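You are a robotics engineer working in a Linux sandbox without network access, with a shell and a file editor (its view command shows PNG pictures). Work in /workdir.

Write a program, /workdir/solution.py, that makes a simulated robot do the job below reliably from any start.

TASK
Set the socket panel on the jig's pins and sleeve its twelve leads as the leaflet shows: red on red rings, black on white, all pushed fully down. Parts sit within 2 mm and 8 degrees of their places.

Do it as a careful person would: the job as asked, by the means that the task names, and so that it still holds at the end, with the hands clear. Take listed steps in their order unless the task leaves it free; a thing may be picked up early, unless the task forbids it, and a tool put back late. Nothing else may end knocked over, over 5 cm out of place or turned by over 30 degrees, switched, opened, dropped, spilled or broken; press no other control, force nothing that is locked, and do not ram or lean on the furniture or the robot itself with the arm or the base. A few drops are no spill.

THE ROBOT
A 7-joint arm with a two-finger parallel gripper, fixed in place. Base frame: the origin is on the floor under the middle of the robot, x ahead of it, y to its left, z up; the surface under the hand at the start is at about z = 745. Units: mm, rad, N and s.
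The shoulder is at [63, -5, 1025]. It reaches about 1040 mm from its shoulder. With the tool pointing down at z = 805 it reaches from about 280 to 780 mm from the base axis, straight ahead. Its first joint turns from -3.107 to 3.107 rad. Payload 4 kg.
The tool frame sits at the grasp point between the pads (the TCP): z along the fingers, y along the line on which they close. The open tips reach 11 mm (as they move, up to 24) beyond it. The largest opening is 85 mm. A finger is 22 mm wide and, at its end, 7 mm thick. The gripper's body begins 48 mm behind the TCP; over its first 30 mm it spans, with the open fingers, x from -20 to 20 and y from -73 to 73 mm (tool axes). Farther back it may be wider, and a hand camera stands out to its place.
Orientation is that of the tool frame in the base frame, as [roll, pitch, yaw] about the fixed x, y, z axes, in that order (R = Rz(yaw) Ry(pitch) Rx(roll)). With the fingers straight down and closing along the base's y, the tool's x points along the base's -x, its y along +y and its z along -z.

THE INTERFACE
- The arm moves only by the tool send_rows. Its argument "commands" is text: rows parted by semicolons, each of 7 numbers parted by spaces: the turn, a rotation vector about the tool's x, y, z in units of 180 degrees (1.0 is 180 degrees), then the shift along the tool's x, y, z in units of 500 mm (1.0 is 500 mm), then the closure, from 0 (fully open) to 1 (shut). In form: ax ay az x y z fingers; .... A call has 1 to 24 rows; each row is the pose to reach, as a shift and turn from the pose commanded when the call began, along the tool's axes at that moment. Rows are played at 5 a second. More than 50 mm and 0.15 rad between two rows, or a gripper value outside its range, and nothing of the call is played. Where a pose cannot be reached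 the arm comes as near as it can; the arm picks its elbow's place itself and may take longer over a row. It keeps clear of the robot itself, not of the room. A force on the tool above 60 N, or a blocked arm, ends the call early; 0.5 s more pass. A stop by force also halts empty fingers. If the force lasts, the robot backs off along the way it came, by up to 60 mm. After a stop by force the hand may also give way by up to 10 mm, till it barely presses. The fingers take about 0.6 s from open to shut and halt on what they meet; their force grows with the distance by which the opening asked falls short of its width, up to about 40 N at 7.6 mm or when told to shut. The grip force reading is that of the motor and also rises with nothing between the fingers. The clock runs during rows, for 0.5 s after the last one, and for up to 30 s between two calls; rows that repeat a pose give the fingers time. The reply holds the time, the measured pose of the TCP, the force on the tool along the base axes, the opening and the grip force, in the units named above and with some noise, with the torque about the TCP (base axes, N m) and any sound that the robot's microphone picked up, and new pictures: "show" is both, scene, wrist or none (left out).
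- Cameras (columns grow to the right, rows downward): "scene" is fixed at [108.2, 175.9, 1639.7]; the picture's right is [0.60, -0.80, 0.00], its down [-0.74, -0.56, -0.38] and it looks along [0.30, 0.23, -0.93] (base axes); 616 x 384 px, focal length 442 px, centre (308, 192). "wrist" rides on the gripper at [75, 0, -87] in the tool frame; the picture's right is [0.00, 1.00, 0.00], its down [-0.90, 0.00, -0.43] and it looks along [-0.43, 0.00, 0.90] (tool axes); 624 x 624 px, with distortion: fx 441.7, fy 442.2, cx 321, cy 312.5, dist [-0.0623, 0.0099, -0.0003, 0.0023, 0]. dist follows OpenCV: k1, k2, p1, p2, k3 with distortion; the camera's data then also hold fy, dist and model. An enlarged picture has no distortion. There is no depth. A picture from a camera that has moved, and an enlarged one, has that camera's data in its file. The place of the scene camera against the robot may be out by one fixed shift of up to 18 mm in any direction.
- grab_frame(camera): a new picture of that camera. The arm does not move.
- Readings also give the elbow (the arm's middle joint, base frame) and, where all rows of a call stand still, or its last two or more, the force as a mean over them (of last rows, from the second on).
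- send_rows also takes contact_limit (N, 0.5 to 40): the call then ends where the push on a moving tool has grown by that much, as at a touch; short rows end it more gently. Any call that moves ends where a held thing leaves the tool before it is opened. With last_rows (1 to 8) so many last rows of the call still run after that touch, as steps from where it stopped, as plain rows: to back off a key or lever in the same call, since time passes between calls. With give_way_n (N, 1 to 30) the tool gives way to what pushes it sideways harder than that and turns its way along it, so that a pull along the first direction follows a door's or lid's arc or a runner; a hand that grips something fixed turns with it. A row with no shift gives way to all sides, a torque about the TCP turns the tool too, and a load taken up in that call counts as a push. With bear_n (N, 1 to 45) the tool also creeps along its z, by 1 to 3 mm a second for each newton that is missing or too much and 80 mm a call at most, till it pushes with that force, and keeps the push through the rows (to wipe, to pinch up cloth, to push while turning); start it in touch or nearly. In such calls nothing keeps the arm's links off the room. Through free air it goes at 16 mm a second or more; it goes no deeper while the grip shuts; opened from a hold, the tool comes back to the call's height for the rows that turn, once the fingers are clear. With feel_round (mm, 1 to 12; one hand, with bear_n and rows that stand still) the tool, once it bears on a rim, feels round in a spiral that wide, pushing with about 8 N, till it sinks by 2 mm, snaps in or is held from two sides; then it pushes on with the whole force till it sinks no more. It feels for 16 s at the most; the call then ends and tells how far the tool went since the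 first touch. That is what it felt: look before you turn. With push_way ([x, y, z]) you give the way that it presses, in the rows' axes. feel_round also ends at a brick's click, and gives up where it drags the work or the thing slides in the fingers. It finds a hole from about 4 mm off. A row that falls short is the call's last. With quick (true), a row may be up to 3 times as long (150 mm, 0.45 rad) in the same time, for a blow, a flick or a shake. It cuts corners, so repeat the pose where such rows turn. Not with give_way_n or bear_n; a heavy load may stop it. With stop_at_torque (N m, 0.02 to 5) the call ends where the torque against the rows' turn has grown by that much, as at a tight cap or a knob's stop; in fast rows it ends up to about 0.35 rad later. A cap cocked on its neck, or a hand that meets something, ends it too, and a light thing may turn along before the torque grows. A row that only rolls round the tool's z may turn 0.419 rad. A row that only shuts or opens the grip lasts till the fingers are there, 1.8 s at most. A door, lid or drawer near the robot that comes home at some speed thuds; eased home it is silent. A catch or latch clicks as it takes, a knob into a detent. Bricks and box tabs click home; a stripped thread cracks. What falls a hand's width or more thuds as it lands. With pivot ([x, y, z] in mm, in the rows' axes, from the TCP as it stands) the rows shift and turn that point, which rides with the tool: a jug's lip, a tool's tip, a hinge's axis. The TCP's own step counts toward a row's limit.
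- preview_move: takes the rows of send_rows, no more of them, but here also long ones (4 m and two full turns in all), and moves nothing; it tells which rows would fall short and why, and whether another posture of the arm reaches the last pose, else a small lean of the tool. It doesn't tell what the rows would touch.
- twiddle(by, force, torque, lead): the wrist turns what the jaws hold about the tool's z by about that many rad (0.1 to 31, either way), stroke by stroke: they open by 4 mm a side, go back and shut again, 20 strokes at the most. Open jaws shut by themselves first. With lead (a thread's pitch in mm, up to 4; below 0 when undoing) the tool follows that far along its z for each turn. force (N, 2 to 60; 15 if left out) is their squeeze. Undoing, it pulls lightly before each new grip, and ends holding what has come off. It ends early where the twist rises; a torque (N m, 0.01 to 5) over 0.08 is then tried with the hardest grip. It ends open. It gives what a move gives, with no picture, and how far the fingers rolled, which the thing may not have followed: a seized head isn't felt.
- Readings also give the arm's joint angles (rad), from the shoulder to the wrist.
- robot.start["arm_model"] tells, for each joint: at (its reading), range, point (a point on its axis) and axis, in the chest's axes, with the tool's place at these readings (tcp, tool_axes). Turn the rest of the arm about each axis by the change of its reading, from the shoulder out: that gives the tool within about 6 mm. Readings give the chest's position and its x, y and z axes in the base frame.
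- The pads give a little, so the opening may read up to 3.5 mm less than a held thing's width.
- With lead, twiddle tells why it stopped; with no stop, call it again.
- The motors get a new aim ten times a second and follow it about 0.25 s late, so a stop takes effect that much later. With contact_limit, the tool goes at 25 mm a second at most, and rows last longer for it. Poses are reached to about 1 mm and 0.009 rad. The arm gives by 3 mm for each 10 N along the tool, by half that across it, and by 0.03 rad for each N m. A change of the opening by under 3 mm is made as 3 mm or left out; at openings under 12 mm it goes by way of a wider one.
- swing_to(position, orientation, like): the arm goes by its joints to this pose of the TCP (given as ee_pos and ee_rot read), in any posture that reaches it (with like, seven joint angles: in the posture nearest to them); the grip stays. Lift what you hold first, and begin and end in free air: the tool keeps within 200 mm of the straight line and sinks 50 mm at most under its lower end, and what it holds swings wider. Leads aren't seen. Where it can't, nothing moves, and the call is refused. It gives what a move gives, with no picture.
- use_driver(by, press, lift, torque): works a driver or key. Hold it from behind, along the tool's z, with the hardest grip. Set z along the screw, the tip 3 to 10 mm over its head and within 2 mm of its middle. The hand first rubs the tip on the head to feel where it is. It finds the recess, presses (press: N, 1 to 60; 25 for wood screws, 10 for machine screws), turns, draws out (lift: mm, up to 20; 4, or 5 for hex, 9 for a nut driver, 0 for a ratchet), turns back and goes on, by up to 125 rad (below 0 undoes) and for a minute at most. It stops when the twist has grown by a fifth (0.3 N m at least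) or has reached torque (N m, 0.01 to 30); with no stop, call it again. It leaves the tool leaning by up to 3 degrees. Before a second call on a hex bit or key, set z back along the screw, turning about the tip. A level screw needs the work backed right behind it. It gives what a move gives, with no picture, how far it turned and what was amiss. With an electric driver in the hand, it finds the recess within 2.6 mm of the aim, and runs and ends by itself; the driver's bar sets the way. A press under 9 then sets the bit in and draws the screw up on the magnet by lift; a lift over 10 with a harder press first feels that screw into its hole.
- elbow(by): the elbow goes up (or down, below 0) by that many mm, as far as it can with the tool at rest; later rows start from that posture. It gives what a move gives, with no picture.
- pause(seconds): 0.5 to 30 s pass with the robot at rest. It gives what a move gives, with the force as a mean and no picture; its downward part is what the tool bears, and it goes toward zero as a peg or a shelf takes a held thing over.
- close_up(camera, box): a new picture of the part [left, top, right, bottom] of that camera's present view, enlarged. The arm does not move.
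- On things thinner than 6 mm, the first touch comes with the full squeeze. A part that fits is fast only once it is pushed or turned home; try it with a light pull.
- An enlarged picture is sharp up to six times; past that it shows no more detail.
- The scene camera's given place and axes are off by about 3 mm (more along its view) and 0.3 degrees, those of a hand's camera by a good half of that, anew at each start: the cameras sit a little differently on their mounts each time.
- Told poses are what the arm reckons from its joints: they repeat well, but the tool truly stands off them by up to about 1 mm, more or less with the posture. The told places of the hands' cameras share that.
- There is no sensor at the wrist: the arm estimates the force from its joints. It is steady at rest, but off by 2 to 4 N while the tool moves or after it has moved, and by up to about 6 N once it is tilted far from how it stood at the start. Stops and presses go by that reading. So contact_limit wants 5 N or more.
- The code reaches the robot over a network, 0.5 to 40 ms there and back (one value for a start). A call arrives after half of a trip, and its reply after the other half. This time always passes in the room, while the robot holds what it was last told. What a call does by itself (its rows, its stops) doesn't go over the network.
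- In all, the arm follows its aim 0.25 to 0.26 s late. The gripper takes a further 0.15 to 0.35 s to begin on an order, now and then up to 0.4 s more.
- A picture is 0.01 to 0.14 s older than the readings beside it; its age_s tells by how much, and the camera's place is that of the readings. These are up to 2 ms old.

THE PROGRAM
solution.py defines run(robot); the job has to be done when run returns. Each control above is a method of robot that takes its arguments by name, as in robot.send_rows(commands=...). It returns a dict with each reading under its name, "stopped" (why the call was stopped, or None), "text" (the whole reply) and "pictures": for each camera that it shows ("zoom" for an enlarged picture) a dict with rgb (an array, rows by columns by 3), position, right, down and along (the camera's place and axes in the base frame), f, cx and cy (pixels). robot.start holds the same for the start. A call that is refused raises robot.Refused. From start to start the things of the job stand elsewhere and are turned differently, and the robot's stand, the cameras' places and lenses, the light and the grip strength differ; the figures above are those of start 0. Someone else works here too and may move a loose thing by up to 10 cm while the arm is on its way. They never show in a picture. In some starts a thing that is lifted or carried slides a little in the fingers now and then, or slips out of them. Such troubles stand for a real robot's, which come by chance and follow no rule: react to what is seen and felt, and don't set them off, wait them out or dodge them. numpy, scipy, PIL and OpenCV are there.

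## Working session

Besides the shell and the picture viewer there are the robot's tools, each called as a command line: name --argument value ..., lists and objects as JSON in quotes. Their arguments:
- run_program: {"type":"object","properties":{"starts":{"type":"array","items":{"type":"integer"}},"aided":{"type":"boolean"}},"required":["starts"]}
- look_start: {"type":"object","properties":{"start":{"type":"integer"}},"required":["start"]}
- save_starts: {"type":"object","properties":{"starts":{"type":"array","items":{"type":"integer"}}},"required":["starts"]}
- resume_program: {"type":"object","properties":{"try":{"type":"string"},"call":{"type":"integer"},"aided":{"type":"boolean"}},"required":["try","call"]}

Start 0 reads:
time: 0.0
ee_pos: [473.1, 303.0, 1009.4]
ee_rot: [3.14, -0.002, -3.141]
force: [0.0, 0.0, 0.0]
moment: [0.0, 0.0, 0.0]
width: 85.1
grip_force: 0.0
joint angles: [0.499, 0.525, -0.223, 1.285, 0.112, 1.342, 2.424]
elbow: [246.9, 96.0, 1389.0]
chest position: [-0.0, -0.1, 1024.8]
chest axes: [[1.0, 0.0, 0.0], [0.0, 1.0, 0.0], [0.0, 0.0, 1.0]]
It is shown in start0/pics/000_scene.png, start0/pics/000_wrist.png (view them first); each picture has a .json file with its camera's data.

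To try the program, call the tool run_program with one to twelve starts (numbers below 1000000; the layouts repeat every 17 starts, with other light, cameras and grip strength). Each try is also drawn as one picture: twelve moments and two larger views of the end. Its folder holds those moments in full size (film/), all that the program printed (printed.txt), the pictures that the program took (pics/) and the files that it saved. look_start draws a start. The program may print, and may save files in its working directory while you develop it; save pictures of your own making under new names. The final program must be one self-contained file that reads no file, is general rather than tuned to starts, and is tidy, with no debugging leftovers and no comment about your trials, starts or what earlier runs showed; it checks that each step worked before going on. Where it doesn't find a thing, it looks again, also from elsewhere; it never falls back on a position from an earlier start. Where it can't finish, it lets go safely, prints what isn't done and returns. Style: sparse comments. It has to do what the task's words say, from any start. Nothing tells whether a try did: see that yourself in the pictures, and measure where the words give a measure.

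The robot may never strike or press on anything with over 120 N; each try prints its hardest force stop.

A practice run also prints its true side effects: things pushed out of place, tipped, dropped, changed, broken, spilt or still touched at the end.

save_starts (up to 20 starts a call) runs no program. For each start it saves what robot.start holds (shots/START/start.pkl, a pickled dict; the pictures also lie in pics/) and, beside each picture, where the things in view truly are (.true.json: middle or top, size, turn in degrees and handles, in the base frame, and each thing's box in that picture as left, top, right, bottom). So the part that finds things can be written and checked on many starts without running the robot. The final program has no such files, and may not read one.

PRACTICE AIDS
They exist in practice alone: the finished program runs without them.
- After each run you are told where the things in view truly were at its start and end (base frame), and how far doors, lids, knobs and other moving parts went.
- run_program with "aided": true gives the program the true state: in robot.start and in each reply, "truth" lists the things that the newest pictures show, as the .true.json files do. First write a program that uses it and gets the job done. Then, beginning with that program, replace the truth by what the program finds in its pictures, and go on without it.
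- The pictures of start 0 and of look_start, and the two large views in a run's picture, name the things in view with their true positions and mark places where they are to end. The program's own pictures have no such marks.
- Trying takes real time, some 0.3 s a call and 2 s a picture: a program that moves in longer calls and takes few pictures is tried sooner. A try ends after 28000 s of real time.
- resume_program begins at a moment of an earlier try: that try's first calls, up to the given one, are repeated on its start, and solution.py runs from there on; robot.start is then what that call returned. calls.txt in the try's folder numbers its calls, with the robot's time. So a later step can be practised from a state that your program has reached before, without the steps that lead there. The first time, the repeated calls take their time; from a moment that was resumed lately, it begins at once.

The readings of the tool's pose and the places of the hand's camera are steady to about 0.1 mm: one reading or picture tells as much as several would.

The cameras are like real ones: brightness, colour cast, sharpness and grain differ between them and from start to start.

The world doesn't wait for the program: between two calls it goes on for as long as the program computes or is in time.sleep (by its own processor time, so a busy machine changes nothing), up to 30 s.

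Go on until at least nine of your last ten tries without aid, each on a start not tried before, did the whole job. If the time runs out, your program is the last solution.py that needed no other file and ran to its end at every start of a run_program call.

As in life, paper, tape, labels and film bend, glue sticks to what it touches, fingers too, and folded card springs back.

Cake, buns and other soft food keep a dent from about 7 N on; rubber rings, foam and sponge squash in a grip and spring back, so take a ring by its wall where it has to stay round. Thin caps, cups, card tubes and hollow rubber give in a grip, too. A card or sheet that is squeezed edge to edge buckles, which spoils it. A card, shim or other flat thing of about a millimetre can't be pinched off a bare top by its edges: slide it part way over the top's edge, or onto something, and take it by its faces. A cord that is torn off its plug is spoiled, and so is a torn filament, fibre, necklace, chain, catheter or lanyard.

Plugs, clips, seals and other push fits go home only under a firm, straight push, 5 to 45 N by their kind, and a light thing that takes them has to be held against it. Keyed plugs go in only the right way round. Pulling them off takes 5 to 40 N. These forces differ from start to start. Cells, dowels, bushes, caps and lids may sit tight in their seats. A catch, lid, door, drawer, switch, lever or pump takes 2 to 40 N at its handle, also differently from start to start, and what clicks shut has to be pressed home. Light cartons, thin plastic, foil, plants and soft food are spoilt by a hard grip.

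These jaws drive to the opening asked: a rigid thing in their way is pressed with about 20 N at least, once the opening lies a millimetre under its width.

```bash
cd /workdir; ls -laR . | head -50; cat start0/pics/*.json; nproc; free -g; python3 -V
```

```text
.:
total 16
drwxr-xr-x  4 agent agent 4096 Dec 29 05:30 .
drwxr-xr-x 22 root  root  4096 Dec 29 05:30 ..
drwxr-xr-x  2 agent agent 4096 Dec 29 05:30 pics
drwxr-xr-x  3 agent agent 4096 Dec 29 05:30 start0

./pics:
total 8
drwxr-xr-x 2 agent agent 4096 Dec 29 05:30 .
drwxr-xr-x 4 agent agent 4096 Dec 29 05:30 ..

./start0:
total 12
drwxr-xr-x 3 agent agent 4096 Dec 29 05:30 .
drwxr-xr-x 4 agent agent 4096 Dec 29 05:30 ..
drwxr-xr-x 2 agent agent 4096 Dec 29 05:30 pics

./start0/pics:
total 760
drwxr-xr-x 2 agent agent   4096 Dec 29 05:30 .
drwxr-xr-x 3 agent agent   4096 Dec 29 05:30 ..
-rw-r--r-- 1 agent agent    196 Jan  1  1970 000_scene.json
-rw-r--r-- 1 agent agent 299986 Jan  1  1970 000_scene.png
-rw-r--r-- 1 agent agent    272 Jan  1  1970 000_wrist.json
-rw-r--r-- 1 agent agent 458402 Jan  1  1970 000_wrist.png
{"position": [108.2, 175.9, 1639.7], "right": [0.6004, -0.7997, 0.0], "down": [-0.7412, -0.5564, -0.3755], "along": [0.3003, 0.2254, -0.9268], "f": 442.0, "cx": 308.0, "cy": 192.0, "age_s": 0.029}{"position": [398.1, 303.1, 1097.6], "right": [0.0003, 1.0, 0.0015], "down": [0.9035, -0.0009, 0.4286], "along": [0.4286, 0.0013, -0.9035], "f": 441.7, "cx": 321.0, "cy": 312.5, "fy": 442.2, "dist": [-0.0623, 0.0099, -0.0003, 0.0023, 0], "model": "radial", "age_s": 0.032}2
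               total        used        free      shared  buff/cache   available
Mem:               3           0           3           0           0           3
Swap:              0           0           0
Python 3.13.15
```

View /workdir/start0/pics/000_scene.png

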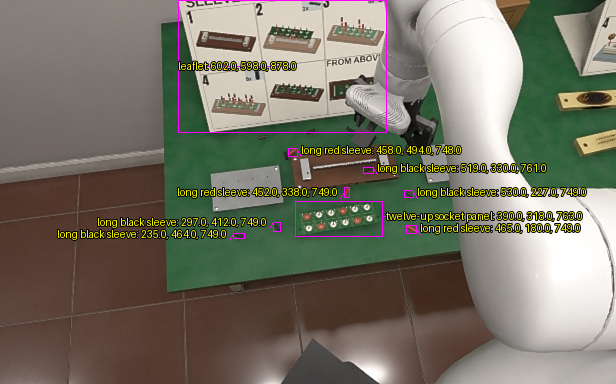

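View /workdir/start0/pics/000_wrist.png

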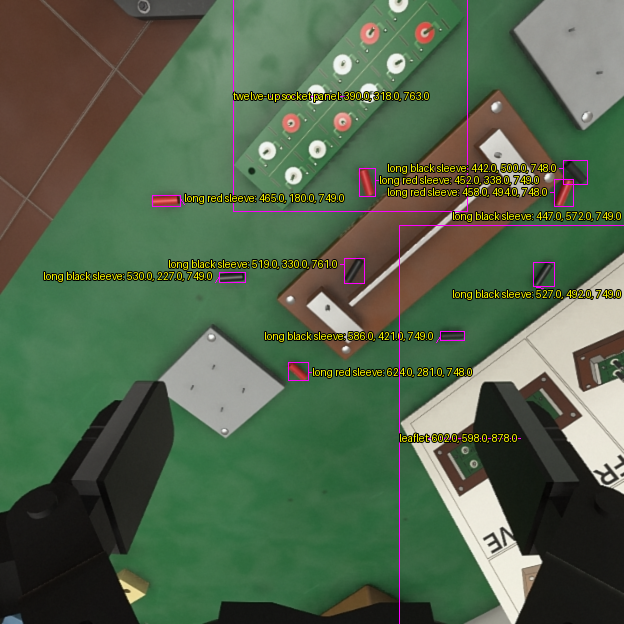

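save_starts --starts '[0,1,2,3,4,5,6,7,8,9,10,11,12,13,14,15,16]'

```text
shots/0: start.pkl, pics/000_scene.true.json, pics/000_wrist.true.json
shots/1: start.pkl, pics/000_scene.true.json, pics/000_wrist.true.json
shots/2: start.pkl, pics/000_scene.true.json, pics/000_wrist.true.json
shots/3: start.pkl, pics/000_scene.true.json, pics/000_wrist.true.json
shots/4: start.pkl, pics/000_scene.true.json, pics/000_wrist.true.json
shots/5: start.pkl, pics/000_scene.true.json, pics/000_wrist.true.json
shots/6: start.pkl, pics/000_scene.true.json, pics/000_wrist.true.json
shots/7: start.pkl, pics/000_scene.true.json, pics/000_wrist.true.json
shots/8: start.pkl, pics/000_scene.true.json, pics/000_wrist.true.json
shots/9: start.pkl, pics/000_scene.true.json, pics/000_wrist.true.json
shots/10: start.pkl, pics/000_scene.true.json, pics/000_wrist.true.json
shots/11: start.pkl, pics/000_scene.true.json, pics/000_wrist.true.json
shots/12: start.pkl, pics/000_scene.true.json, pics/000_wrist.true.json
shots/13: start.pkl, pics/000_scene.true.json, pics/000_wrist.true.json
shots/14: start.pkl, pics/000_scene.true.json, pics/000_wrist.true.json
shots/15: start.pkl, pics/000_scene.true.json, pics/000_wrist.true.json
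shots/16: start.pkl, pics/000_scene.true.json, pics/000_wrist.true.json
```

```bash
cd /workdir; ls -R shots | head -30; ls pics | head; cat shots/0/pics/*.true.json
```

```text
shots:
0
1
10
11
12
13
14
15
16
2
3
4
5
6
7
8
9

shots/0:
pics
start.pkl

shots/0/pics:
000_scene.json
000_scene.png
000_scene.true.json
000_wrist.json
000_wrist.png
000_wrist.true.json
{"time_s": 0.0, "things": [{"name": "twelve-up socket panel", "centre": [390.0, 318.0, 763.0], "size": [180.0, 50.0, 35.0], "yaw": -44.0, "tilt": 0, "foot_top_z": [745.0, 780.0], "box": [295, 201, 382, 236]}, {"name": "long black sleeve", "centre": [447.0, 572.0, 749.0], "size": [7.0, 7.0, 20.0], "yaw": 55.0, "tilt": 90, "foot_top_z": [745.0, 752.0]}, {"name": "long black sleeve", "centre": [442.0, 500.0, 748.0], "size": [7.0, 7.0, 20.0], "yaw": 141.0, "tilt": 90, "foot_top_z": [744.0, 753.0]}, {"name": "long black sleeve", "centre": [586.0, 421.0, 749.0], "size": [7.0, 7.0, 20.0], "yaw": -177.0, "tilt": 90, "foot_top_z": [745.0, 752.0]}, {"name": "long black sleeve", "centre": [530.0, 227.0, 749.0], "size": [7.0, 7.0, 20.0], "yaw": -176.0, "tilt": 90, "foot_top_z": [745.0, 752.0], "box": [404, 190, 413, 197]}, {"name": "long black sleeve", "centre": [297.0, 412.0, 749.0], "size": [7.0, 7.0, 20.0], "yaw": 163.0, "tilt": 90, "foot_top_z": [745.0, 752.0], "box": [273, 222, 280, 231]}, {"name": "long black sleeve", "centre": [235.0, 464.0, 749.0], "size": [7.0, 7.0, 20.0], "yaw": 23.0, "tilt": 90, "foot_top_z": [745.0, 752.0], "box": [233, 233, 244, 238]}, {"name": "long black sleeve", "centre": [527.0, 492.0, 749.0], "size": [7.0, 7.0, 20.0], "yaw": 68.0, "tilt": 90, "foot_top_z": [745.0, 752.0]}, {"name": "long black sleeve", "centre": [519.0, 330.0, 761.0], "size": [7.0, 7.0, 20.0], "yaw": -120.0, "tilt": 90, "foot_top_z":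 [757.0, 764.0], "box": [363, 167, 373, 173]}, {"name": "long red sleeve", "centre": [458.0, 494.0, 748.0], "size": [7.0, 7.0, 20.0], "yaw": 78.0, "tilt": 90, "foot_top_z": [744.0, 753.0], "box": [288, 148, 297, 156]}, {"name": "long red sleeve", "centre": [624.0, 281.0, 748.0], "size": [7.0, 7.0, 20.0], "yaw": -48.0, "tilt": 90, "foot_top_z": [744.0, 753.0]}, {"name": "long red sleeve", "centre": [465.0, 180.0, 749.0], "size": [7.0, 7.0, 20.0], "yaw": -177.0, "tilt": 90, "foot_top_z": [745.0, 752.0], "box": [406, 225, 416, 233]}, {"name": "long red sleeve", "centre": [452.0, 338.0, 749.0], "size": [7.0, 7.0, 20.0], "yaw": 109.0, "tilt": 90, "foot_top_z": [745.0, 752.0], "box": [344, 187, 349, 197]}, {"name": "leaflet", "centre": [602.0, 598.0, 878.0], "size": [420.0, 193.0, 265.0], "yaw": -45.0, "tilt": 0, "foot_top_z": [745.0, 1010.0], "box": [178, 0, 386, 132]}]}{"time_s": 0.0, "things": [{"name": "twelve-up socket panel", "centre": [390.0, 318.0, 763.0], "size": [180.0, 50.0, 35.0], "yaw": -44.0, "tilt": 0, "foot_top_z": [745.0, 780.0], "box": [233, -20, 467, 211]}, {"name": "long black sleeve", "centre": [447.0, 572.0, 749.0], "size": [7.0, 7.0, 20.0], "yaw": 55.0, "tilt": 90, "foot_top_z": [745.0, 752.0], "box": [648, 181, 655, 193]}, {"name": "long black sleeve", "centre": [442.0, 500.0, 748.0], "size": [7.0, 7.0, 20.0], "yaw": 141.0, "tilt": 90, "foot_top_z": [744.0, 753.0], "box": [563, 160, 587, 184]}, {"name": "long black sleeve", "centre": [586.0, 421.0, 749.0], "size": [7.0, 7.0, 20.0], "yaw": -177.0, "tilt": 90, "foot_top_z": [745.0, 752.0], "box": [440, 331, 464, 340]}, {"name": "long black sleeve", "centre": [530.0, 227.0, 749.0], "size": [7.0, 7.0, 20.0], "yaw": -176.0, "tilt": 90, "foot_top_z": [745.0, 752.0], "box": [219, 272, 245, 282]}, {"name": "long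 black sleeve", "centre": [297.0, 412.0, 749.0], "size": [7.0, 7.0, 20.0], "yaw": 163.0, "tilt": 90, "foot_top_z": [745.0, 752.0]}, {"name": "long black sleeve", "centre": [235.0, 464.0, 749.0], "size": [7.0, 7.0, 20.0], "yaw": 23.0, "tilt": 90, "foot_top_z": [745.0, 752.0]}, {"name": "long black sleeve", "centre": [527.0, 492.0, 749.0], "size": [7.0, 7.0, 20.0], "yaw": 68.0, "tilt": 90, "foot_top_z": [745.0, 752.0], "box": [533, 262, 554, 286]}, {"name": "long black sleeve", "centre": [519.0, 330.0, 761.0], "size": [7.0, 7.0, 20.0], "yaw": -120.0, "tilt": 90, "foot_top_z": [757.0, 764.0], "box": [344, 258, 364, 283]}, {"name": "long red sleeve", "centre": [458.0, 494.0, 748.0], "size": [7.0, 7.0, 20.0], "yaw": 78.0, "tilt": 90, "foot_top_z": [744.0, 753.0], "box": [554, 179, 573, 206]}, {"name": "long red sleeve", "centre": [624.0, 281.0, 748.0], "size": [7.0, 7.0, 20.0], "yaw": -48.0, "tilt": 90, "foot_top_z": [744.0, 753.0], "box": [288, 362, 308, 380]}, {"name": "long red sleeve", "centre": [465.0, 180.0, 749.0], "size": [7.0, 7.0, 20.0], "yaw": -177.0, "tilt": 90, "foot_top_z": [745.0, 752.0], "box": [152, 195, 180, 206]}, {"name": "long red sleeve", "centre": [452.0, 338.0, 749.0], "size": [7.0, 7.0, 20.0], "yaw": 109.0, "tilt": 90, "foot_top_z": [745.0, 752.0], "box": [359, 168, 375, 196]}, {"name": "leaflet", "centre": [602.0, 598.0, 878.0], "size": [420.0, 193.0, 265.0], "yaw": -45.0, "tilt": 0, "foot_top_z": [745.0, 1010.0], "box": [399, 225, 656, 646]}]}
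```

```bash
cd /workdir; python3 -c "
import pickle,pprint,json,numpy as np,cv2
s=pickle.load(open('shots/0/start.pkl','rb'))
for k,v in s.items():
    if k!='pictures': print(k,':',v)
print({k:(v if k!='rgb' else v.shape) for k,v in s['pictures']['wrist'].items()})
for i in range(17):
    s=pickle.load(open(f'shots/{i}/start.pkl','rb'))
    t=json.load(open(f'shots/{i}/pics/000_scene.true.json'))['things']
    print(i,s['ee_pos'],s['ee_rot'],s['pictures']['scene']['position'],[(x['name'][:8],x['centre'],x['yaw']) for x in t if 'sleeve' not in x['name']], len(t))
ims=[cv2.imread(f'shots/{i}/pics/000_scene.png') for i in range(17)]
print([i.shape for i in ims])
"; python3 -c "
import cv2,scipy,numpy;print(cv2.__version__,scipy.__version__,numpy.__version__)"; pip list 2>/dev/null
```

```text
stopped : None
text : time: 0.0
ee_pos: [473.1, 303.0, 1009.4]
ee_rot: [3.14, -0.002, -3.141]
force: [0.0, 0.0, 0.0]
moment: [0.0, 0.0, 0.0]
width: 85.1
grip_force: 0.0
joint angles: [0.499, 0.525, -0.223, 1.285, 0.112, 1.342, 2.424]
elbow: [246.9, 96.0, 1389.0]
chest position: [-0.0, -0.1, 1024.8]
chest axes: [[1.0, 0.0, 0.0], [0.0, 1.0, 0.0], [0.0, 0.0, 1.0]]
time : 0.0
ee_pos : [473.1, 303.0, 1009.4]
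ee_rot : [3.14, -0.002, -3.141]
force : [0.0, 0.0, 0.0]
moment : [0.0, 0.0, 0.0]
width : 85.1
grip_force : 0.0
joint angles : [0.499, 0.525, -0.223, 1.285, 0.112, 1.342, 2.424]
elbow : [246.9, 96.0, 1389.0]
chest position : [-0.0, -0.1, 1024.8]
chest axes : [[1.0, 0.0, 0.0], [0.0, 1.0, 0.0], [0.0, 0.0, 1.0]]
arm_model : {'at': [0.49847, 0.52622, -0.22358, 1.28456, 0.1124, 1.34303, 2.42374], 'range': [[-3.05433, 3.05433], [-2.19911, 2.19911], [-3.05433, 3.05433], [0.03491, 2.53073], [-3.05433, 3.05433], [-2.04204, 2.04204], [-3.05433, 3.05433]], 'point': [[60.0, 0.0, -128.4], [62.6, -4.7, 0.0], [158.4, 40.2, 181.9], [247.2, 95.6, 364.6], [396.0, 234.1, 318.2], [473.6, 302.2, 294.3], [473.2, 302.6, 126.9]], 'axis': [[0.0, 0.0, 1.0], [-0.4781, 0.8783, 0.0], [-0.4411, -0.2401, -0.8647], [-0.6346, 0.7648, 0.1113], [-0.7334, -0.6413, 0.2256], [-0.6579, 0.7531, 0.0021], [0.0012, -0.0018, 1.0]], 'slides': [False, False, False, False, False, False, False], 'tcp': [473.1, 302.9, -15.2], 'tool_axes': [[-1.0, -0.0001, 0.0012], [-0.0001, 1.0, 0.0018], [-0.0012, 0.0018, -1.0]]}
{'position': array([ 398.1,  303.1, 1097.6]), 'right': array([3.0e-04, 1.0e+00, 1.5e-03]), 'down': array([ 9.035e-01, -9.000e-04,  4.286e-01]), 'along': array([ 0.4286,  0.0013, -0.9035]), 'f': 441.7, 'cx': 321.0, 'cy': 312.5, 'fy': 442.2, 'dist': array([-0.0623,  0.0099, -0.0003,  0.0023,  0.    ]), 'model': 'radial', 'age_s': 0.032, 'rgb': (624, 624, 3)}
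0 [473.1, 303.0, 1009.4] [3.14, -0.002, -3.141] [ 108.2  175.9 1639.7] [('twelve-u', [390.0, 318.0, 763.0], -44.0), ('leaflet', [602.0, 598.0, 878.0], -45.0)] 14
1 [263.8, 376.6, 1043.5] [-3.141, 0.0, -3.14] [ 284.7  156.  1703.6] [('twelve-u', [470.0, 306.0, 763.0], -47.0)] 13
2 [462.8, 285.8, 1056.6] [-3.141, 0.0, 3.141] [ 120.3  309.5 1759.4] [('twelve-u', [540.0, 173.0, 763.0], -155.0), ('leaflet', [570.0, 571.0, 878.0], -44.0)] 14
3 [449.4, 97.0, 1039.6] [-3.142, 0.0, -3.14] [-345.1  380.4 1437.3] [('twelve-u', [382.0, 601.0, 763.0], 129.0)] 12
4 [484.8, 129.5, 1051.5] [-3.14, 0.0, -3.14] [-359.8  409.6 1421.7] [('twelve-u', [450.0, 243.0, 763.0], -46.0)] 13
5 [424.5, 176.8, 1036.1] [-3.142, 0.0, -3.141] [ 161.6  173.3 1695.7] [('twelve-u', [481.0, 209.0, 763.0], -16.0)] 13
6 [289.1, 357.8, 1083.8] [3.142, 0.0, -3.141] [ 153.5  552.6 1709.2] [('twelve-u', [384.0, 446.0, 763.0], -42.0)] 13
7 [380.0, 262.7, 1019.5] [3.141, 0.0, -3.141] [-264.8  468.6 1347.5] [('twelve-u', [347.0, 300.0, 763.0], -55.0), ('leaflet', [587.0, 594.0, 878.0], -33.0)] 14
8 [186.7, 378.9, 1070.5] [3.142, 0.0, 3.142] [ 281.8   95.2 1770.9] [('twelve-u', [310.0, 354.0, 763.0], 151.0)] 13
9 [470.1, 144.3, 1034.1] [-3.141, 0.0, 3.141] [-458.6  539.6 1355.7] [('twelve-u', [338.0, 333.0, 763.0], -55.0), ('leaflet', [620.0, 516.0, 878.0], -46.0)] 12
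10 [176.8, 424.4, 1083.2] [-3.141, 0.0, -3.141] [ 354.8  139.1 1691.3] [('twelve-u', [452.0, 385.0, 763.0], 89.0)] 12
11 [459.3, -11.6, 1070.7] [-3.138, 0.0, 3.14] [ 478.    50.4 1720. ] [('twelve-u', [476.0, 383.0, 763.0], -44.0)] 12
12 [421.0, 278.0, 1011.6] [-3.142, 0.0, -3.142] [-220.2  517.3 1475.4] [('twelve-u', [377.0, 324.0, 763.0], -44.0), ('leaflet', [668.0, 561.0, 878.0], -44.0)] 14
13 [372.7, 269.1, 997.6] [3.141, 0.0, 3.141] [ 488.4 -374.  1488.6] [('twelve-u', [315.0, 331.0, 763.0], 134.0), ('leaflet', [655.0, 512.0, 878.0], -41.0)] 13
14 [452.8, 300.7, 1052.0] [3.141, 0.002, -3.14] [ 111.8  466.1 1693.7] [('twelve-u', [391.0, 398.0, 763.0], -53.0)] 13
15 [530.3, -118.9, 992.1] [3.142, 0.0, 3.142] [ -73.   628.  1432.6] [('twelve-u', [440.0, 306.0, 763.0], -49.0)] 12
16 [196.2, 466.6, 1023.2] [3.14, 0.002, 3.14] [ 387.9 -378.7 1242.7] [('twelve-u', [478.0, 184.0, 763.0], 123.0)] 13
[(384, 616, 3), (384, 616, 3), (384, 616, 3), (384, 616, 3), (384, 616, 3), (384, 616, 3), (384, 616, 3), (384, 616, 3), (384, 616, 3), (384, 616, 3), (384, 616, 3), (384, 616, 3), (384, 616, 3), (384, 616, 3), (384, 616, 3), (384, 616, 3), (384, 616, 3)]
4.12.0 1.16.1 2.3.5
```

```bash
cd /workdir; mkdir -p v; python3 -c "
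import numpy as np,cv2
def mont(ims,n):
    while len(ims)%n: ims.append(np.zeros_like(ims[0]))
    return np.vstack([np.hstack(ims[i:i+n]) for i in range(0,len(ims),n)])
ims=[cv2.imread(f'shots/{i}/pics/000_scene.png') for i in range(17)]
for i,m in enumerate(ims): cv2.putText(m,str(i),(5,25),0,1,(0,255,255),2)
cv2.imwrite('v/s1.png',mont(ims[:9],3));cv2.imwrite('v/s2.png',mont(ims[9:],3))
ims=[cv2.imread(f'shots/{i}/pics/000_wrist.png') for i in range(17)]
for i,m in enumerate(ims): cv2.putText(m,str(i),(5,25),0,1,(0,255,255),2)
cv2.imwrite('v/w1.png',mont(ims[:6],3));cv2.imwrite('v/w2.png',mont(ims[6:12],3));cv2.imwrite('v/w3.png',mont(ims[12:],3))
"
```

```text
(no output)
```

View /workdir/v/s1.png

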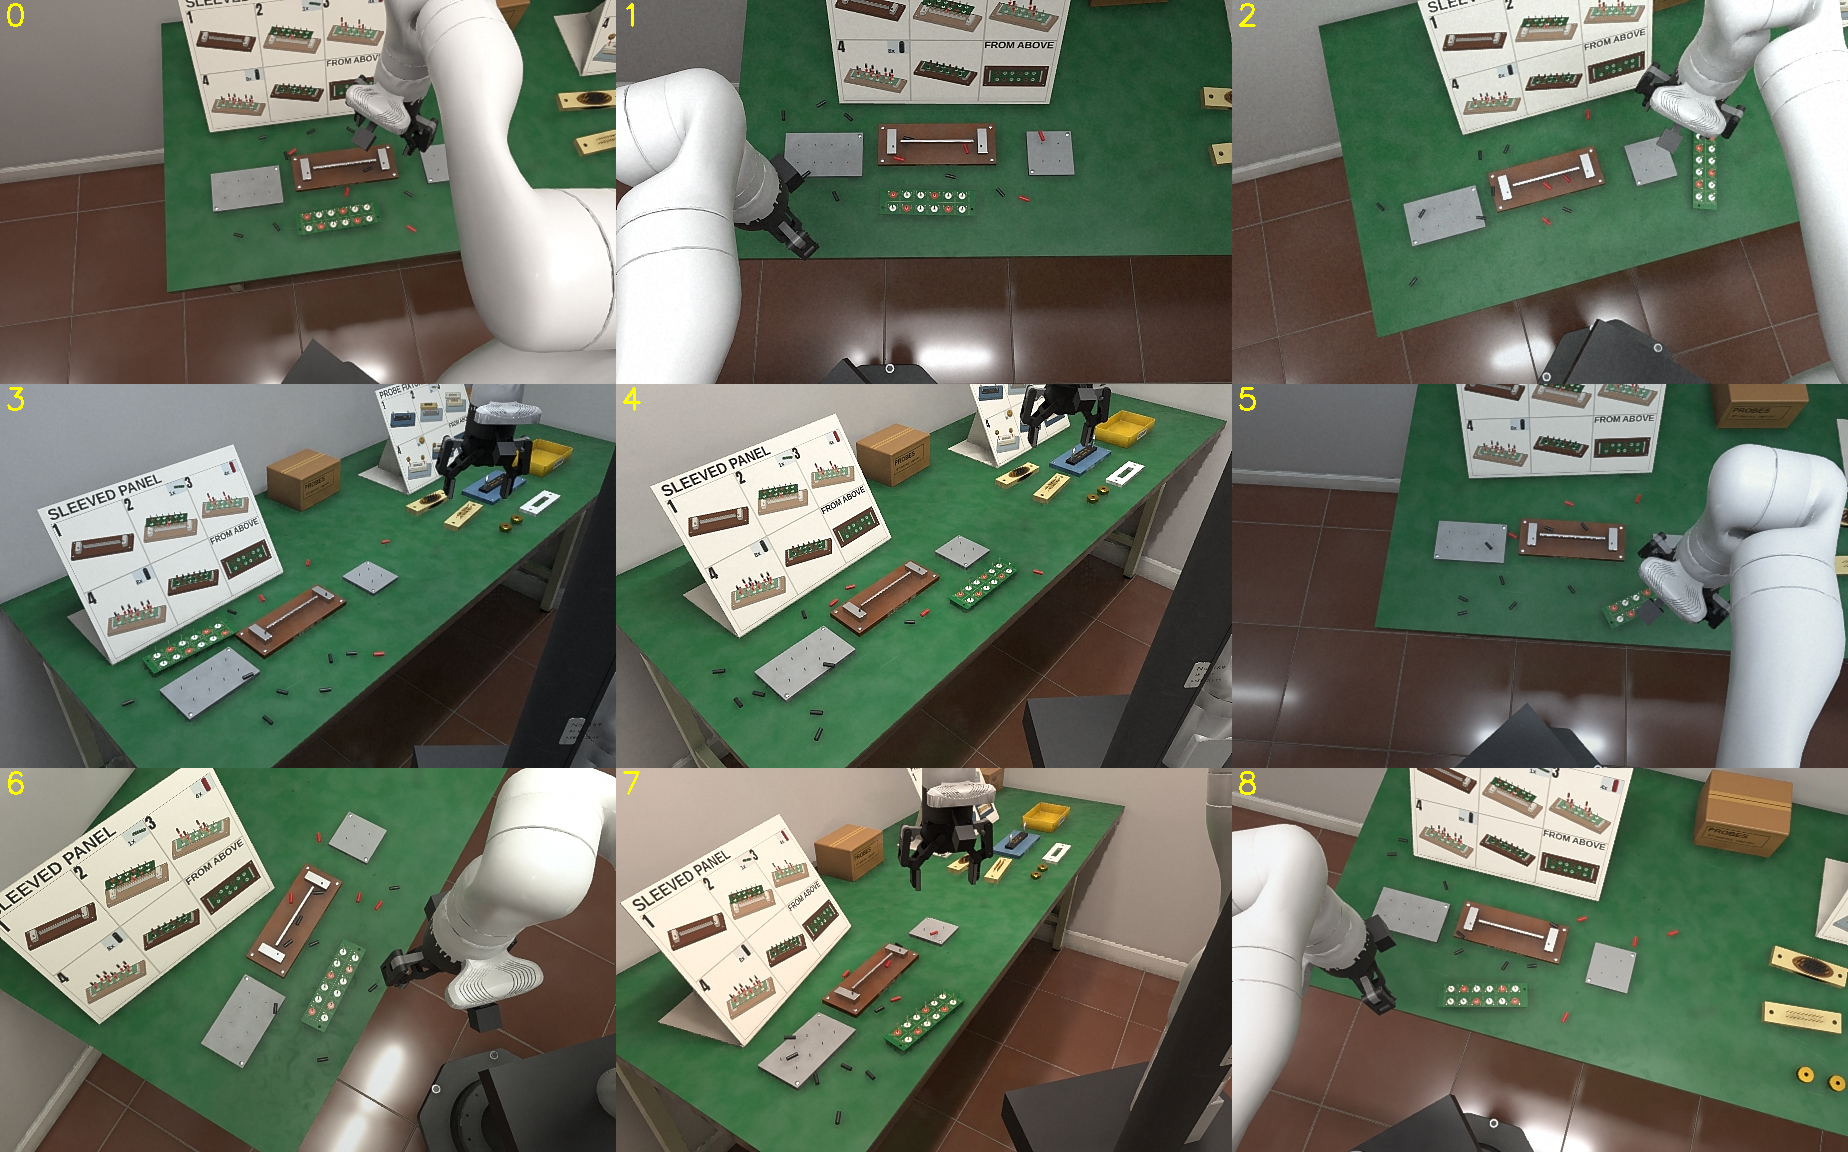

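View /workdir/v/s2.png

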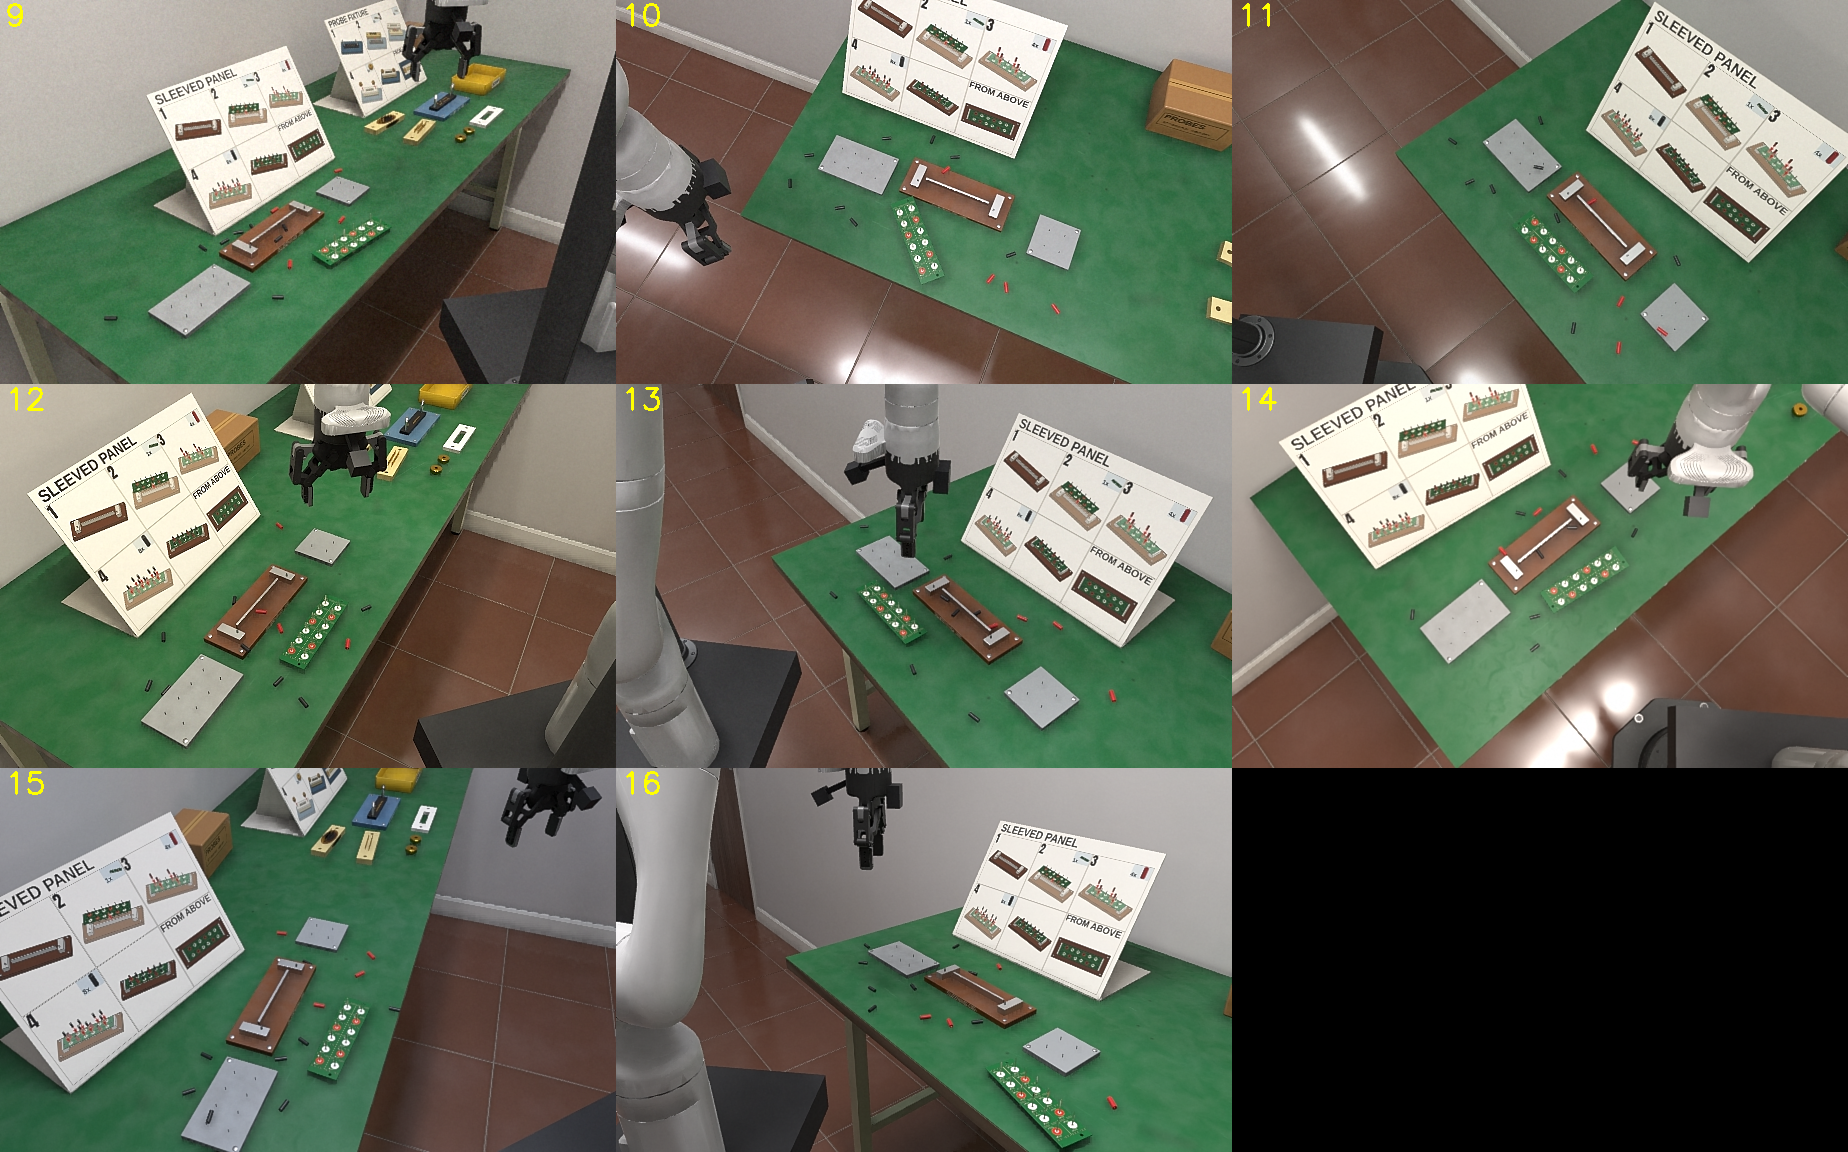

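View /workdir/v/w1.png

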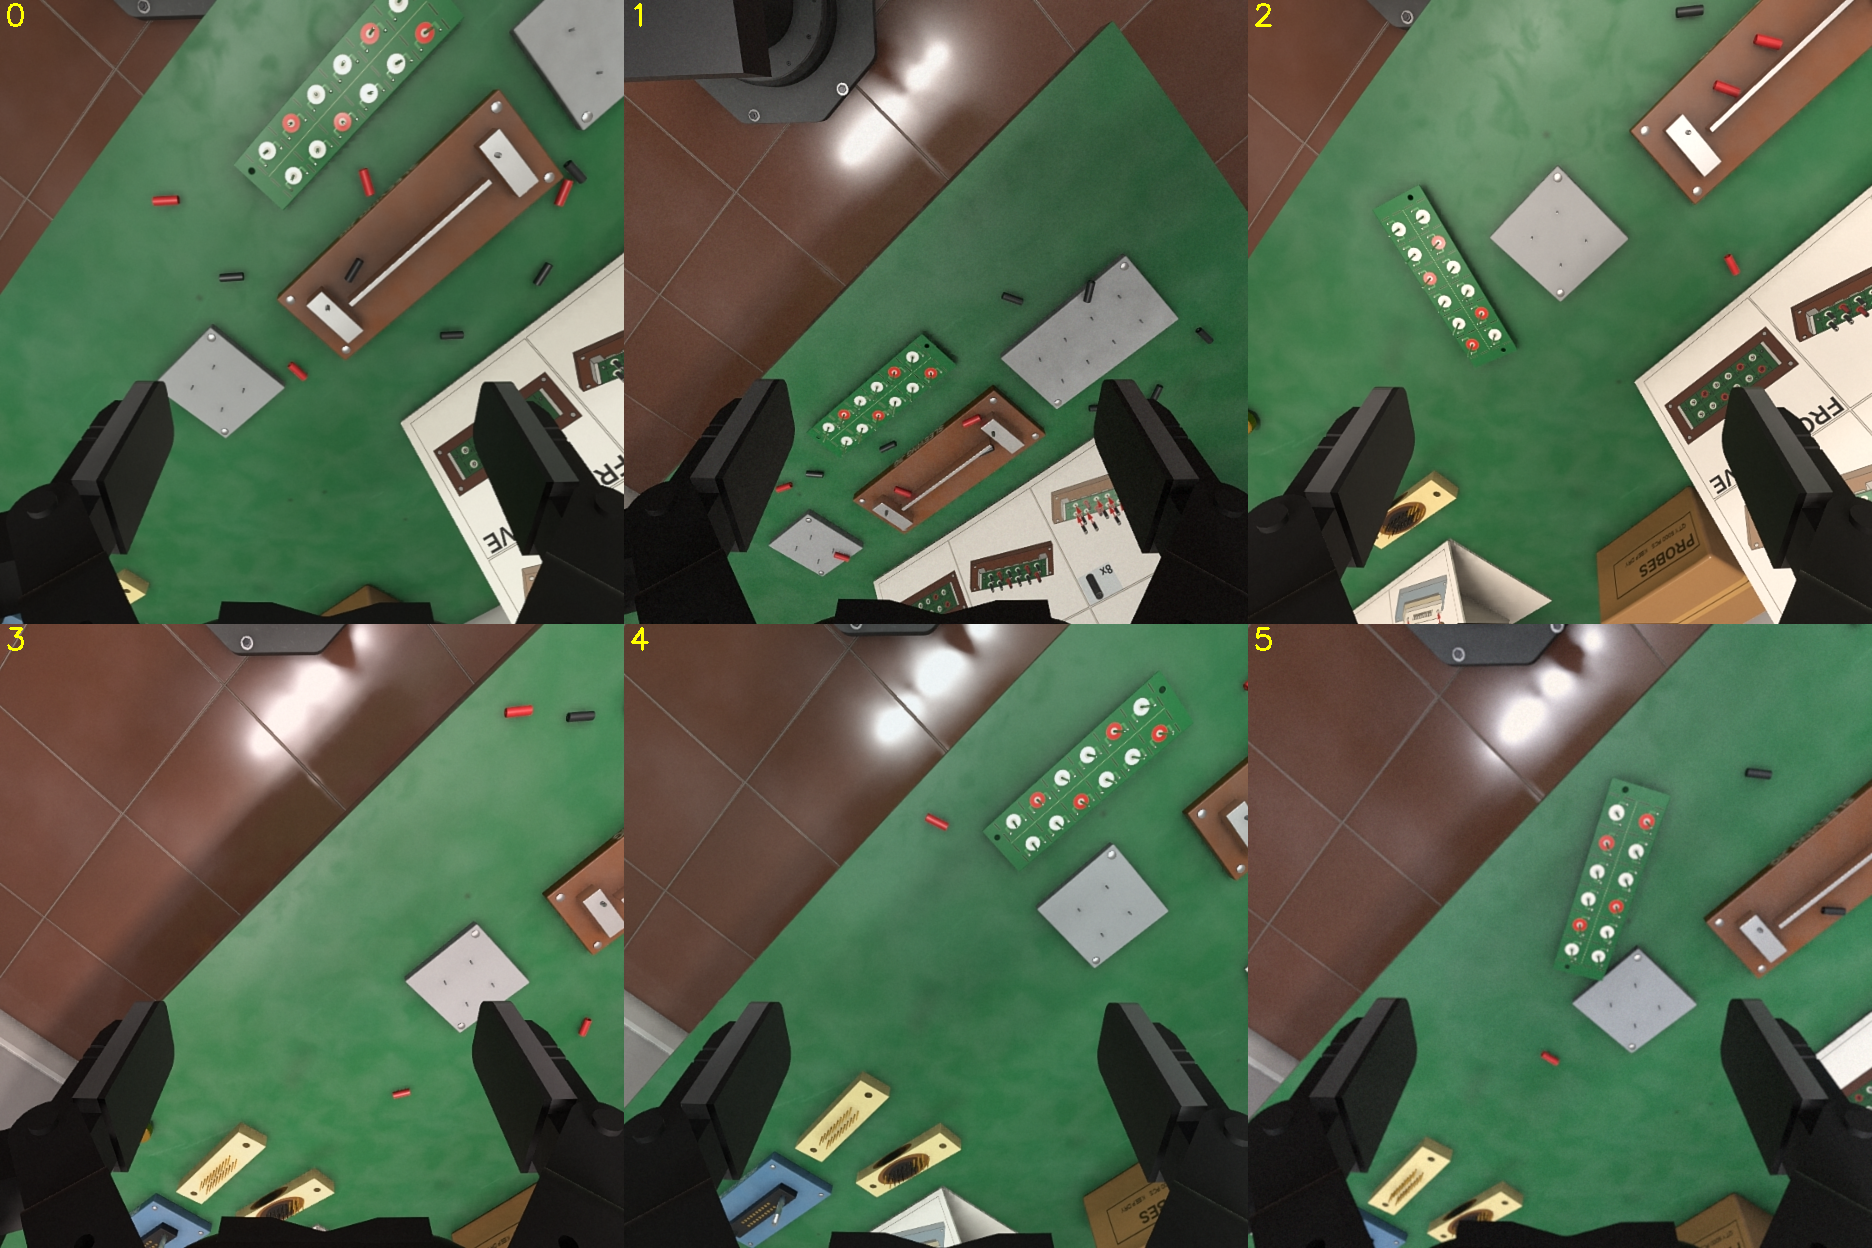

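look_start --start 1

```text
time: 0.0
ee_pos: [263.8, 376.6, 1043.5]
ee_rot: [-3.141, 0.0, -3.14]
force: [0.0, 0.0, 0.0]
moment: [0.0, 0.0, 0.0]
width: 85.2
grip_force: 0.1
joint angles: [1.066, 0.297, -0.005, 1.511, 0.002, 1.333, 2.07]
elbow: [124.1, 104.9, 1426.9]
chest position: [-0.0, 0.0, 1024.8]
chest axes: [[1.0, 0.0, 0.0], [0.0, 1.0, 0.0], [0.0, 0.0, 1.0]]
pictures: runs/002_start1/pics/000_scene.png, runs/002_start1/pics/000_wrist.png
```

```bash
cd /workdir; python3 -c "
import json,numpy as np
import matplotlib
" ; python3 -c "
import json,numpy as np,pickle
for i in range(17):
    T={}
    for c in ('scene','wrist'):
        for x in json.load(open(f'shots/{i}/pics/000_{c}.true.json'))['things']:
            T[(x['name'],tuple(x['centre']))]=x
    print(i,len(T))
    for k,x in T.items():
        if 'sleeve' not in x['name']: print('    ',x['name'],x['centre'],x['size'],x['yaw'],x['tilt'],x['foot_top_z'])
    print('    ',[(x['name'][5],*[int(v) for v in x['centre']],int(x['yaw']),x['tilt']) for x in T.values() if 'sleeve' in x['name']])
"
```

```text
0 14
     twelve-up socket panel [390.0, 318.0, 763.0] [180.0, 50.0, 35.0] -44.0 0 [745.0, 780.0]
     leaflet [602.0, 598.0, 878.0] [420.0, 193.0, 265.0] -45.0 0 [745.0, 1010.0]
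     [('b', 447, 572, 749, 55, 90), ('b', 442, 500, 748, 141, 90), ('b', 586, 421, 749, -177, 90), ('b', 530, 227, 749, -176, 90), ('b', 297, 412, 749, 163, 90), ('b', 235, 464, 749, 23, 90), ('b', 527, 492, 749, 68, 90), ('b', 519, 330, 761, -120, 90), ('r', 458, 494, 748, 78, 90), ('r', 624, 281, 748, -48, 90), ('r', 465, 180, 749, -177, 90), ('r', 452, 338, 749, 109, 90)]
1 13
     twelve-up socket panel [470.0, 306.0, 763.0] [180.0, 50.0, 35.0] -47.0 0 [745.0, 780.0]
     [('b', 540, 312, 748, 31, 90), ('b', 486, 543, 749, 2, 90), ('b', 357, 441, 749, -20, 90), ('b', 345, 509, 759, 163, 90), ('b', 534, 421, 761, -141, 90), ('b', 397, 637, 749, 141, 90), ('b', 467, 603, 749, 79, 90), ('b', 583, 222, 749, -5, 90), ('r', 721, 241, 759, 153, 90), ('r', 598, 327, 760, 152, 90), ('r', 492, 405, 760, -150, 90), ('r', 606, 181, 749, -155, 90)]
2 14
     twelve-up socket panel [540.0, 173.0, 763.0] [180.0, 50.0, 35.0] -155.0 0 [745.0, 780.0]
     leaflet [570.0, 571.0, 878.0] [420.0, 193.0, 265.0] -44.0 0 [745.0, 1010.0]
     [('b', 371, 552, 749, 98, 90), ('b', 320, 378, 749, 6, 90), ('b', 165, 628, 759, -89, 90), ('b', 135, 713, 749, -17, 90), ('b', 42, 572, 749, -97, 90), ('b', 218, 519, 759, -70, 90), ('b', 331, 593, 749, 124, 90), ('b', 276, 527, 761, -61, 90), ('r', 523, 439, 749, 124, 90), ('r', 341, 436, 761, 165, 90), ('r', 278, 402, 749, 166, 90), ('r', 374, 409, 760, 163, 90)]
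3 12
     twelve-up socket panel [382.0, 601.0, 763.0] [180.0, 50.0, 35.0] 129.0 0 [745.0, 780.0]
     [('b', 246, 687, 749, 29, 90), ('b', 350, 340, 749, -84, 90), ('b', 269, 427, 748, 162, 90), ('b', 273, 352, 749, -172, 90), ('b', 297, 488, 758, 33, 90), ('b', 209, 448, 749, -37, 90), ('b', 363, 301, 749, 5, 90), ('b', 486, 538, 749, -30, 90), ('r', 756, 189, 749, -162, 90), ('r', 663, 381, 749, -95, 90), ('r', 361, 250, 749, 7, 90)]
4 13
     twelve-up socket panel [450.0, 243.0, 763.0] [180.0, 50.0, 35.0] -46.0 0 [745.0, 780.0]
     [('b', 109, 552, 749, 39, 90), ('b', 243, 736, 749, 6, 90), ('b', 191, 658, 748, -18, 90), ('b', 348, 404, 749, 174, 90), ('b', 175, 688, 749, -51, 90), ('b', 149, 559, 749, -8, 90), ('b', 239, 547, 759, -98, 90), ('b', 379, 608, 749, 110, 90), ('r', 372, 373, 749, 45, 90), ('r', 457, 523, 749, 21, 90), ('r', 411, 554, 748, -126, 90), ('r', 487, 122, 749, -27, 90)]
5 13
     twelve-up socket panel [481.0, 209.0, 763.0] [180.0, 50.0, 35.0] -16.0 0 [745.0, 780.0]
     [('b', 178, 441, 749, 62, 90), ('b', 384, 329, 749, 174, 90), ('b', 499, 414, 761, 177, 90), ('b', 268, 384, 749, 98, 90), ('b', 438, 462, 761, -149, 90), ('b', 199, 464, 748, 24, 90), ('b', 287, 442, 749, 159, 90), ('b', 313, 518, 759, -180, 90), ('r', 516, 481, 749, -155, 90), ('r', 677, 155, 749, 142, 90), ('r', 371, 505, 748, -160, 90), ('r', 640, 387, 749, 116, 90)]
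6 13
     twelve-up socket panel [384.0, 446.0, 763.0] [180.0, 50.0, 35.0] -42.0 0 [745.0, 780.0]
     [('b', 256, 503, 749, -6, 90), ('b', 474, 460, 749, -170, 90), ('b', 547, 273, 749, 174, 90), ('b', 360, 375, 749, 25, 90), ('b', 483, 508, 761, -59, 90), ('b', 367, 563, 759, 70, 90), ('b', 523, 476, 761, 90, 90), ('b', 570, 425, 760, 171, 90), ('r', 518, 315, 749, -141, 90), ('r', 545, 348, 749, 62, 90), ('r', 695, 390, 749, -97, 90), ('r', 572, 480, 761, -110, 90)]
7 14
     twelve-up socket panel [347.0, 300.0, 763.0] [180.0, 50.0, 35.0] -55.0 0 [745.0, 780.0]
     leaflet [587.0, 594.0, 878.0] [420.0, 193.0, 265.0] -33.0 0 [745.0, 1010.0]
     [('b', 244, 422, 749, -63, 90), ('b', 353, 549, 759, 82, 90), ('b', 256, 509, 749, 97, 90), ('b', 270, 459, 749, -44, 90), ('b', 398, 381, 749, -154, 90), ('b', 175, 482, 749, -103, 90), ('b', 307, 545, 759, 24, 90), ('b', 603, 301, 748, -59, 90), ('r', 523, 432, 749, 54, 90), ('r', 419, 345, 749, 14, 90), ('r', 618, 212, 759, -160, 90), ('r', 520, 341, 761, -120, 90)]
8 13
     twelve-up socket panel [310.0, 354.0, 763.0] [180.0, 50.0, 35.0] 151.0 0 [745.0, 780.0]
     [('b', 352, 613, 749, -10, 90), ('b', 309, 464, 749, 88, 90), ('b', 329, 491, 761, -152, 90), ('b', 427, 361, 748, -114, 90), ('b', 379, 389, 749, 119, 90), ('b', 510, 414, 761, -56, 90), ('b', 319, 760, 749, -132, 90), ('b', 282, 740, 749, -116, 90), ('r', 570, 400, 749, 79, 90), ('r', 642, 301, 749, 137, 90), ('r', 433, 234, 749, -59, 90), ('r', 722, 278, 749, -99, 90)]
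9 12
     twelve-up socket panel [338.0, 333.0, 763.0] [180.0, 50.0, 35.0] -55.0 0 [745.0, 780.0]
     leaflet [620.0, 516.0, 878.0] [420.0, 193.0, 265.0] -46.0 0 [745.0, 1010.0]
     [('b', 356, 477, 761, 47, 90), ('b', 408, 554, 749, -171, 90), ('b', 366, 624, 749, 127, 90), ('b', 198, 768, 749, 171, 90), ('b', 381, 582, 749, -140, 90), ('b', 205, 494, 749, 167, 90), ('r', 289, 464, 749, -99, 90), ('r', 630, 304, 748, 21, 90), ('r', 418, 339, 749, -125, 90), ('r', 478, 474, 749, -135, 90)]
10 12
     twelve-up socket panel [452.0, 385.0, 763.0] [180.0, 50.0, 35.0] 89.0 0 [745.0, 780.0]
     [('b', 246, 602, 749, -15, 90), ('b', 328, 510, 749, 77, 90), ('b', 598, 528, 749, -108, 90), ('b', 617, 286, 749, -92, 90), ('b', 304, 651, 749, 75, 90), ('b', 569, 586, 749, 137, 90), ('b', 345, 470, 748, -161, 90), ('r', 565, 502, 760, -70, 90), ('r', 580, 230, 749, 161, 90), ('r', 559, 257, 749, 117, 90), ('r', 651, 157, 749, -169, 90)]
11 12
     twelve-up socket panel [476.0, 383.0, 763.0] [180.0, 50.0, 35.0] -44.0 0 [745.0, 780.0]
     [('b', 297, 518, 749, 121, 90), ('b', 346, 505, 749, -151, 90), ('b', 247, 610, 749, 57, 90), ('b', 481, 453, 749, -156, 90), ('b', 435, 558, 759, 82, 90), ('b', 717, 385, 749, -157, 90), ('b', 526, 241, 749, -7, 90), ('r', 609, 214, 749, -6, 90), ('r', 610, 297, 749, -27, 90), ('r', 547, 489, 761, 131, 90), ('r', 685, 247, 759, 57, 90)]
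12 14
     twelve-up socket panel [377.0, 324.0, 763.0] [180.0, 50.0, 35.0] -44.0 0 [745.0, 780.0]
     leaflet [668.0, 561.0, 878.0] [420.0, 193.0, 265.0] -44.0 0 [745.0, 1010.0]
     [('b', 407, 214, 749, -165, 90), ('b', 363, 454, 760, 121, 90), ('b', 337, 623, 749, -112, 90), ('b', 320, 596, 748, 46, 90), ('b', 438, 592, 749, 86, 90), ('b', 237, 384, 749, -70, 90), ('b', 495, 453, 749, -106, 90), ('b', 288, 414, 749, 35, 90), ('r', 401, 384, 749, 92, 90), ('r', 441, 410, 761, -25, 90), ('r', 701, 314, 749, 112, 90), ('r', 333, 277, 749, 65, 90)]
13 13
     twelve-up socket panel [315.0, 331.0, 763.0] [180.0, 50.0, 35.0] 134.0 0 [745.0, 780.0]
     leaflet [655.0, 512.0, 878.0] [420.0, 193.0, 265.0] -41.0 0 [745.0, 1010.0]
     [('b', 418, 373, 761, -40, 90), ('b', 410, 516, 749, -45, 90), ('b', 494, 118, 749, 55, 90), ('b', 482, 340, 761, 63, 90), ('b', 193, 364, 749, -131, 90), ('b', 381, 200, 749, -154, 90), ('b', 443, 337, 761, 154, 90), ('r', 515, 311, 761, -55, 90), ('r', 639, 342, 749, 45, 90), ('r', 722, 191, 749, -172, 90), ('r', 571, 351, 749, -115, 90)]
14 13
     twelve-up socket panel [391.0, 398.0, 763.0] [180.0, 50.0, 35.0] -53.0 0 [745.0, 780.0]
     [('b', 249, 486, 749, 43, 90), ('b', 434, 490, 761, -169, 90), ('b', 310, 491, 749, 19, 90), ('b', 296, 728, 749, 93, 90), ('b', 496, 430, 760, -176, 90), ('b', 524, 537, 749, 171, 90), ('b', 623, 457, 749, -32, 90), ('b', 499, 301, 749, 65, 90), ('r', 530, 503, 748, -130, 90), ('r', 709, 300, 749, -15, 90), ('r', 686, 392, 749, -64, 90), ('r', 434, 565, 761, -30, 90)]
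15 12
     twelve-up socket panel [440.0, 306.0, 763.0] [180.0, 50.0, 35.0] -49.0 0 [745.0, 780.0]
     [('b', 384, 556, 759, 55, 90), ('b', 458, 187, 749, 133, 90), ('b', 461, 367, 749, -69, 90), ('b', 447, 571, 749, 177, 90), ('b', 444, 417, 749, -16, 90), ('b', 360, 448, 749, -147, 90), ('b', 503, 525, 749, 124, 90), ('r', 605, 149, 749, -86, 90), ('r', 525, 305, 749, -41, 90), ('r', 750, 282, 749, 145, 90), ('r', 567, 197, 749, -172, 90)]
16 13
     twelve-up socket panel [478.0, 184.0, 763.0] [180.0, 50.0, 35.0] 123.0 0 [745.0, 780.0]
     [('b', 379, 575, 748, 67, 90), ('b', 197, 407, 749, 156, 90), ('b', 181, 481, 749, -132, 90), ('b', 393, 386, 749, -72, 90), ('b', 335, 709, 749, 148, 90), ('b', 125, 685, 749, -140, 90), ('b', 262, 499, 749, 30, 90), ('b', 136, 596, 749, -93, 90), ('r', 299, 390, 749, 111, 90), ('r', 435, 611, 749, 13, 90), ('r', 589, 196, 749, -169, 90), ('r', 345, 376, 749, 19, 90)]Traceback (most recent call last):
  File "<string>", line 3, in <module>
    import matplotlib
ModuleNotFoundError: No module named 'matplotlib'
```

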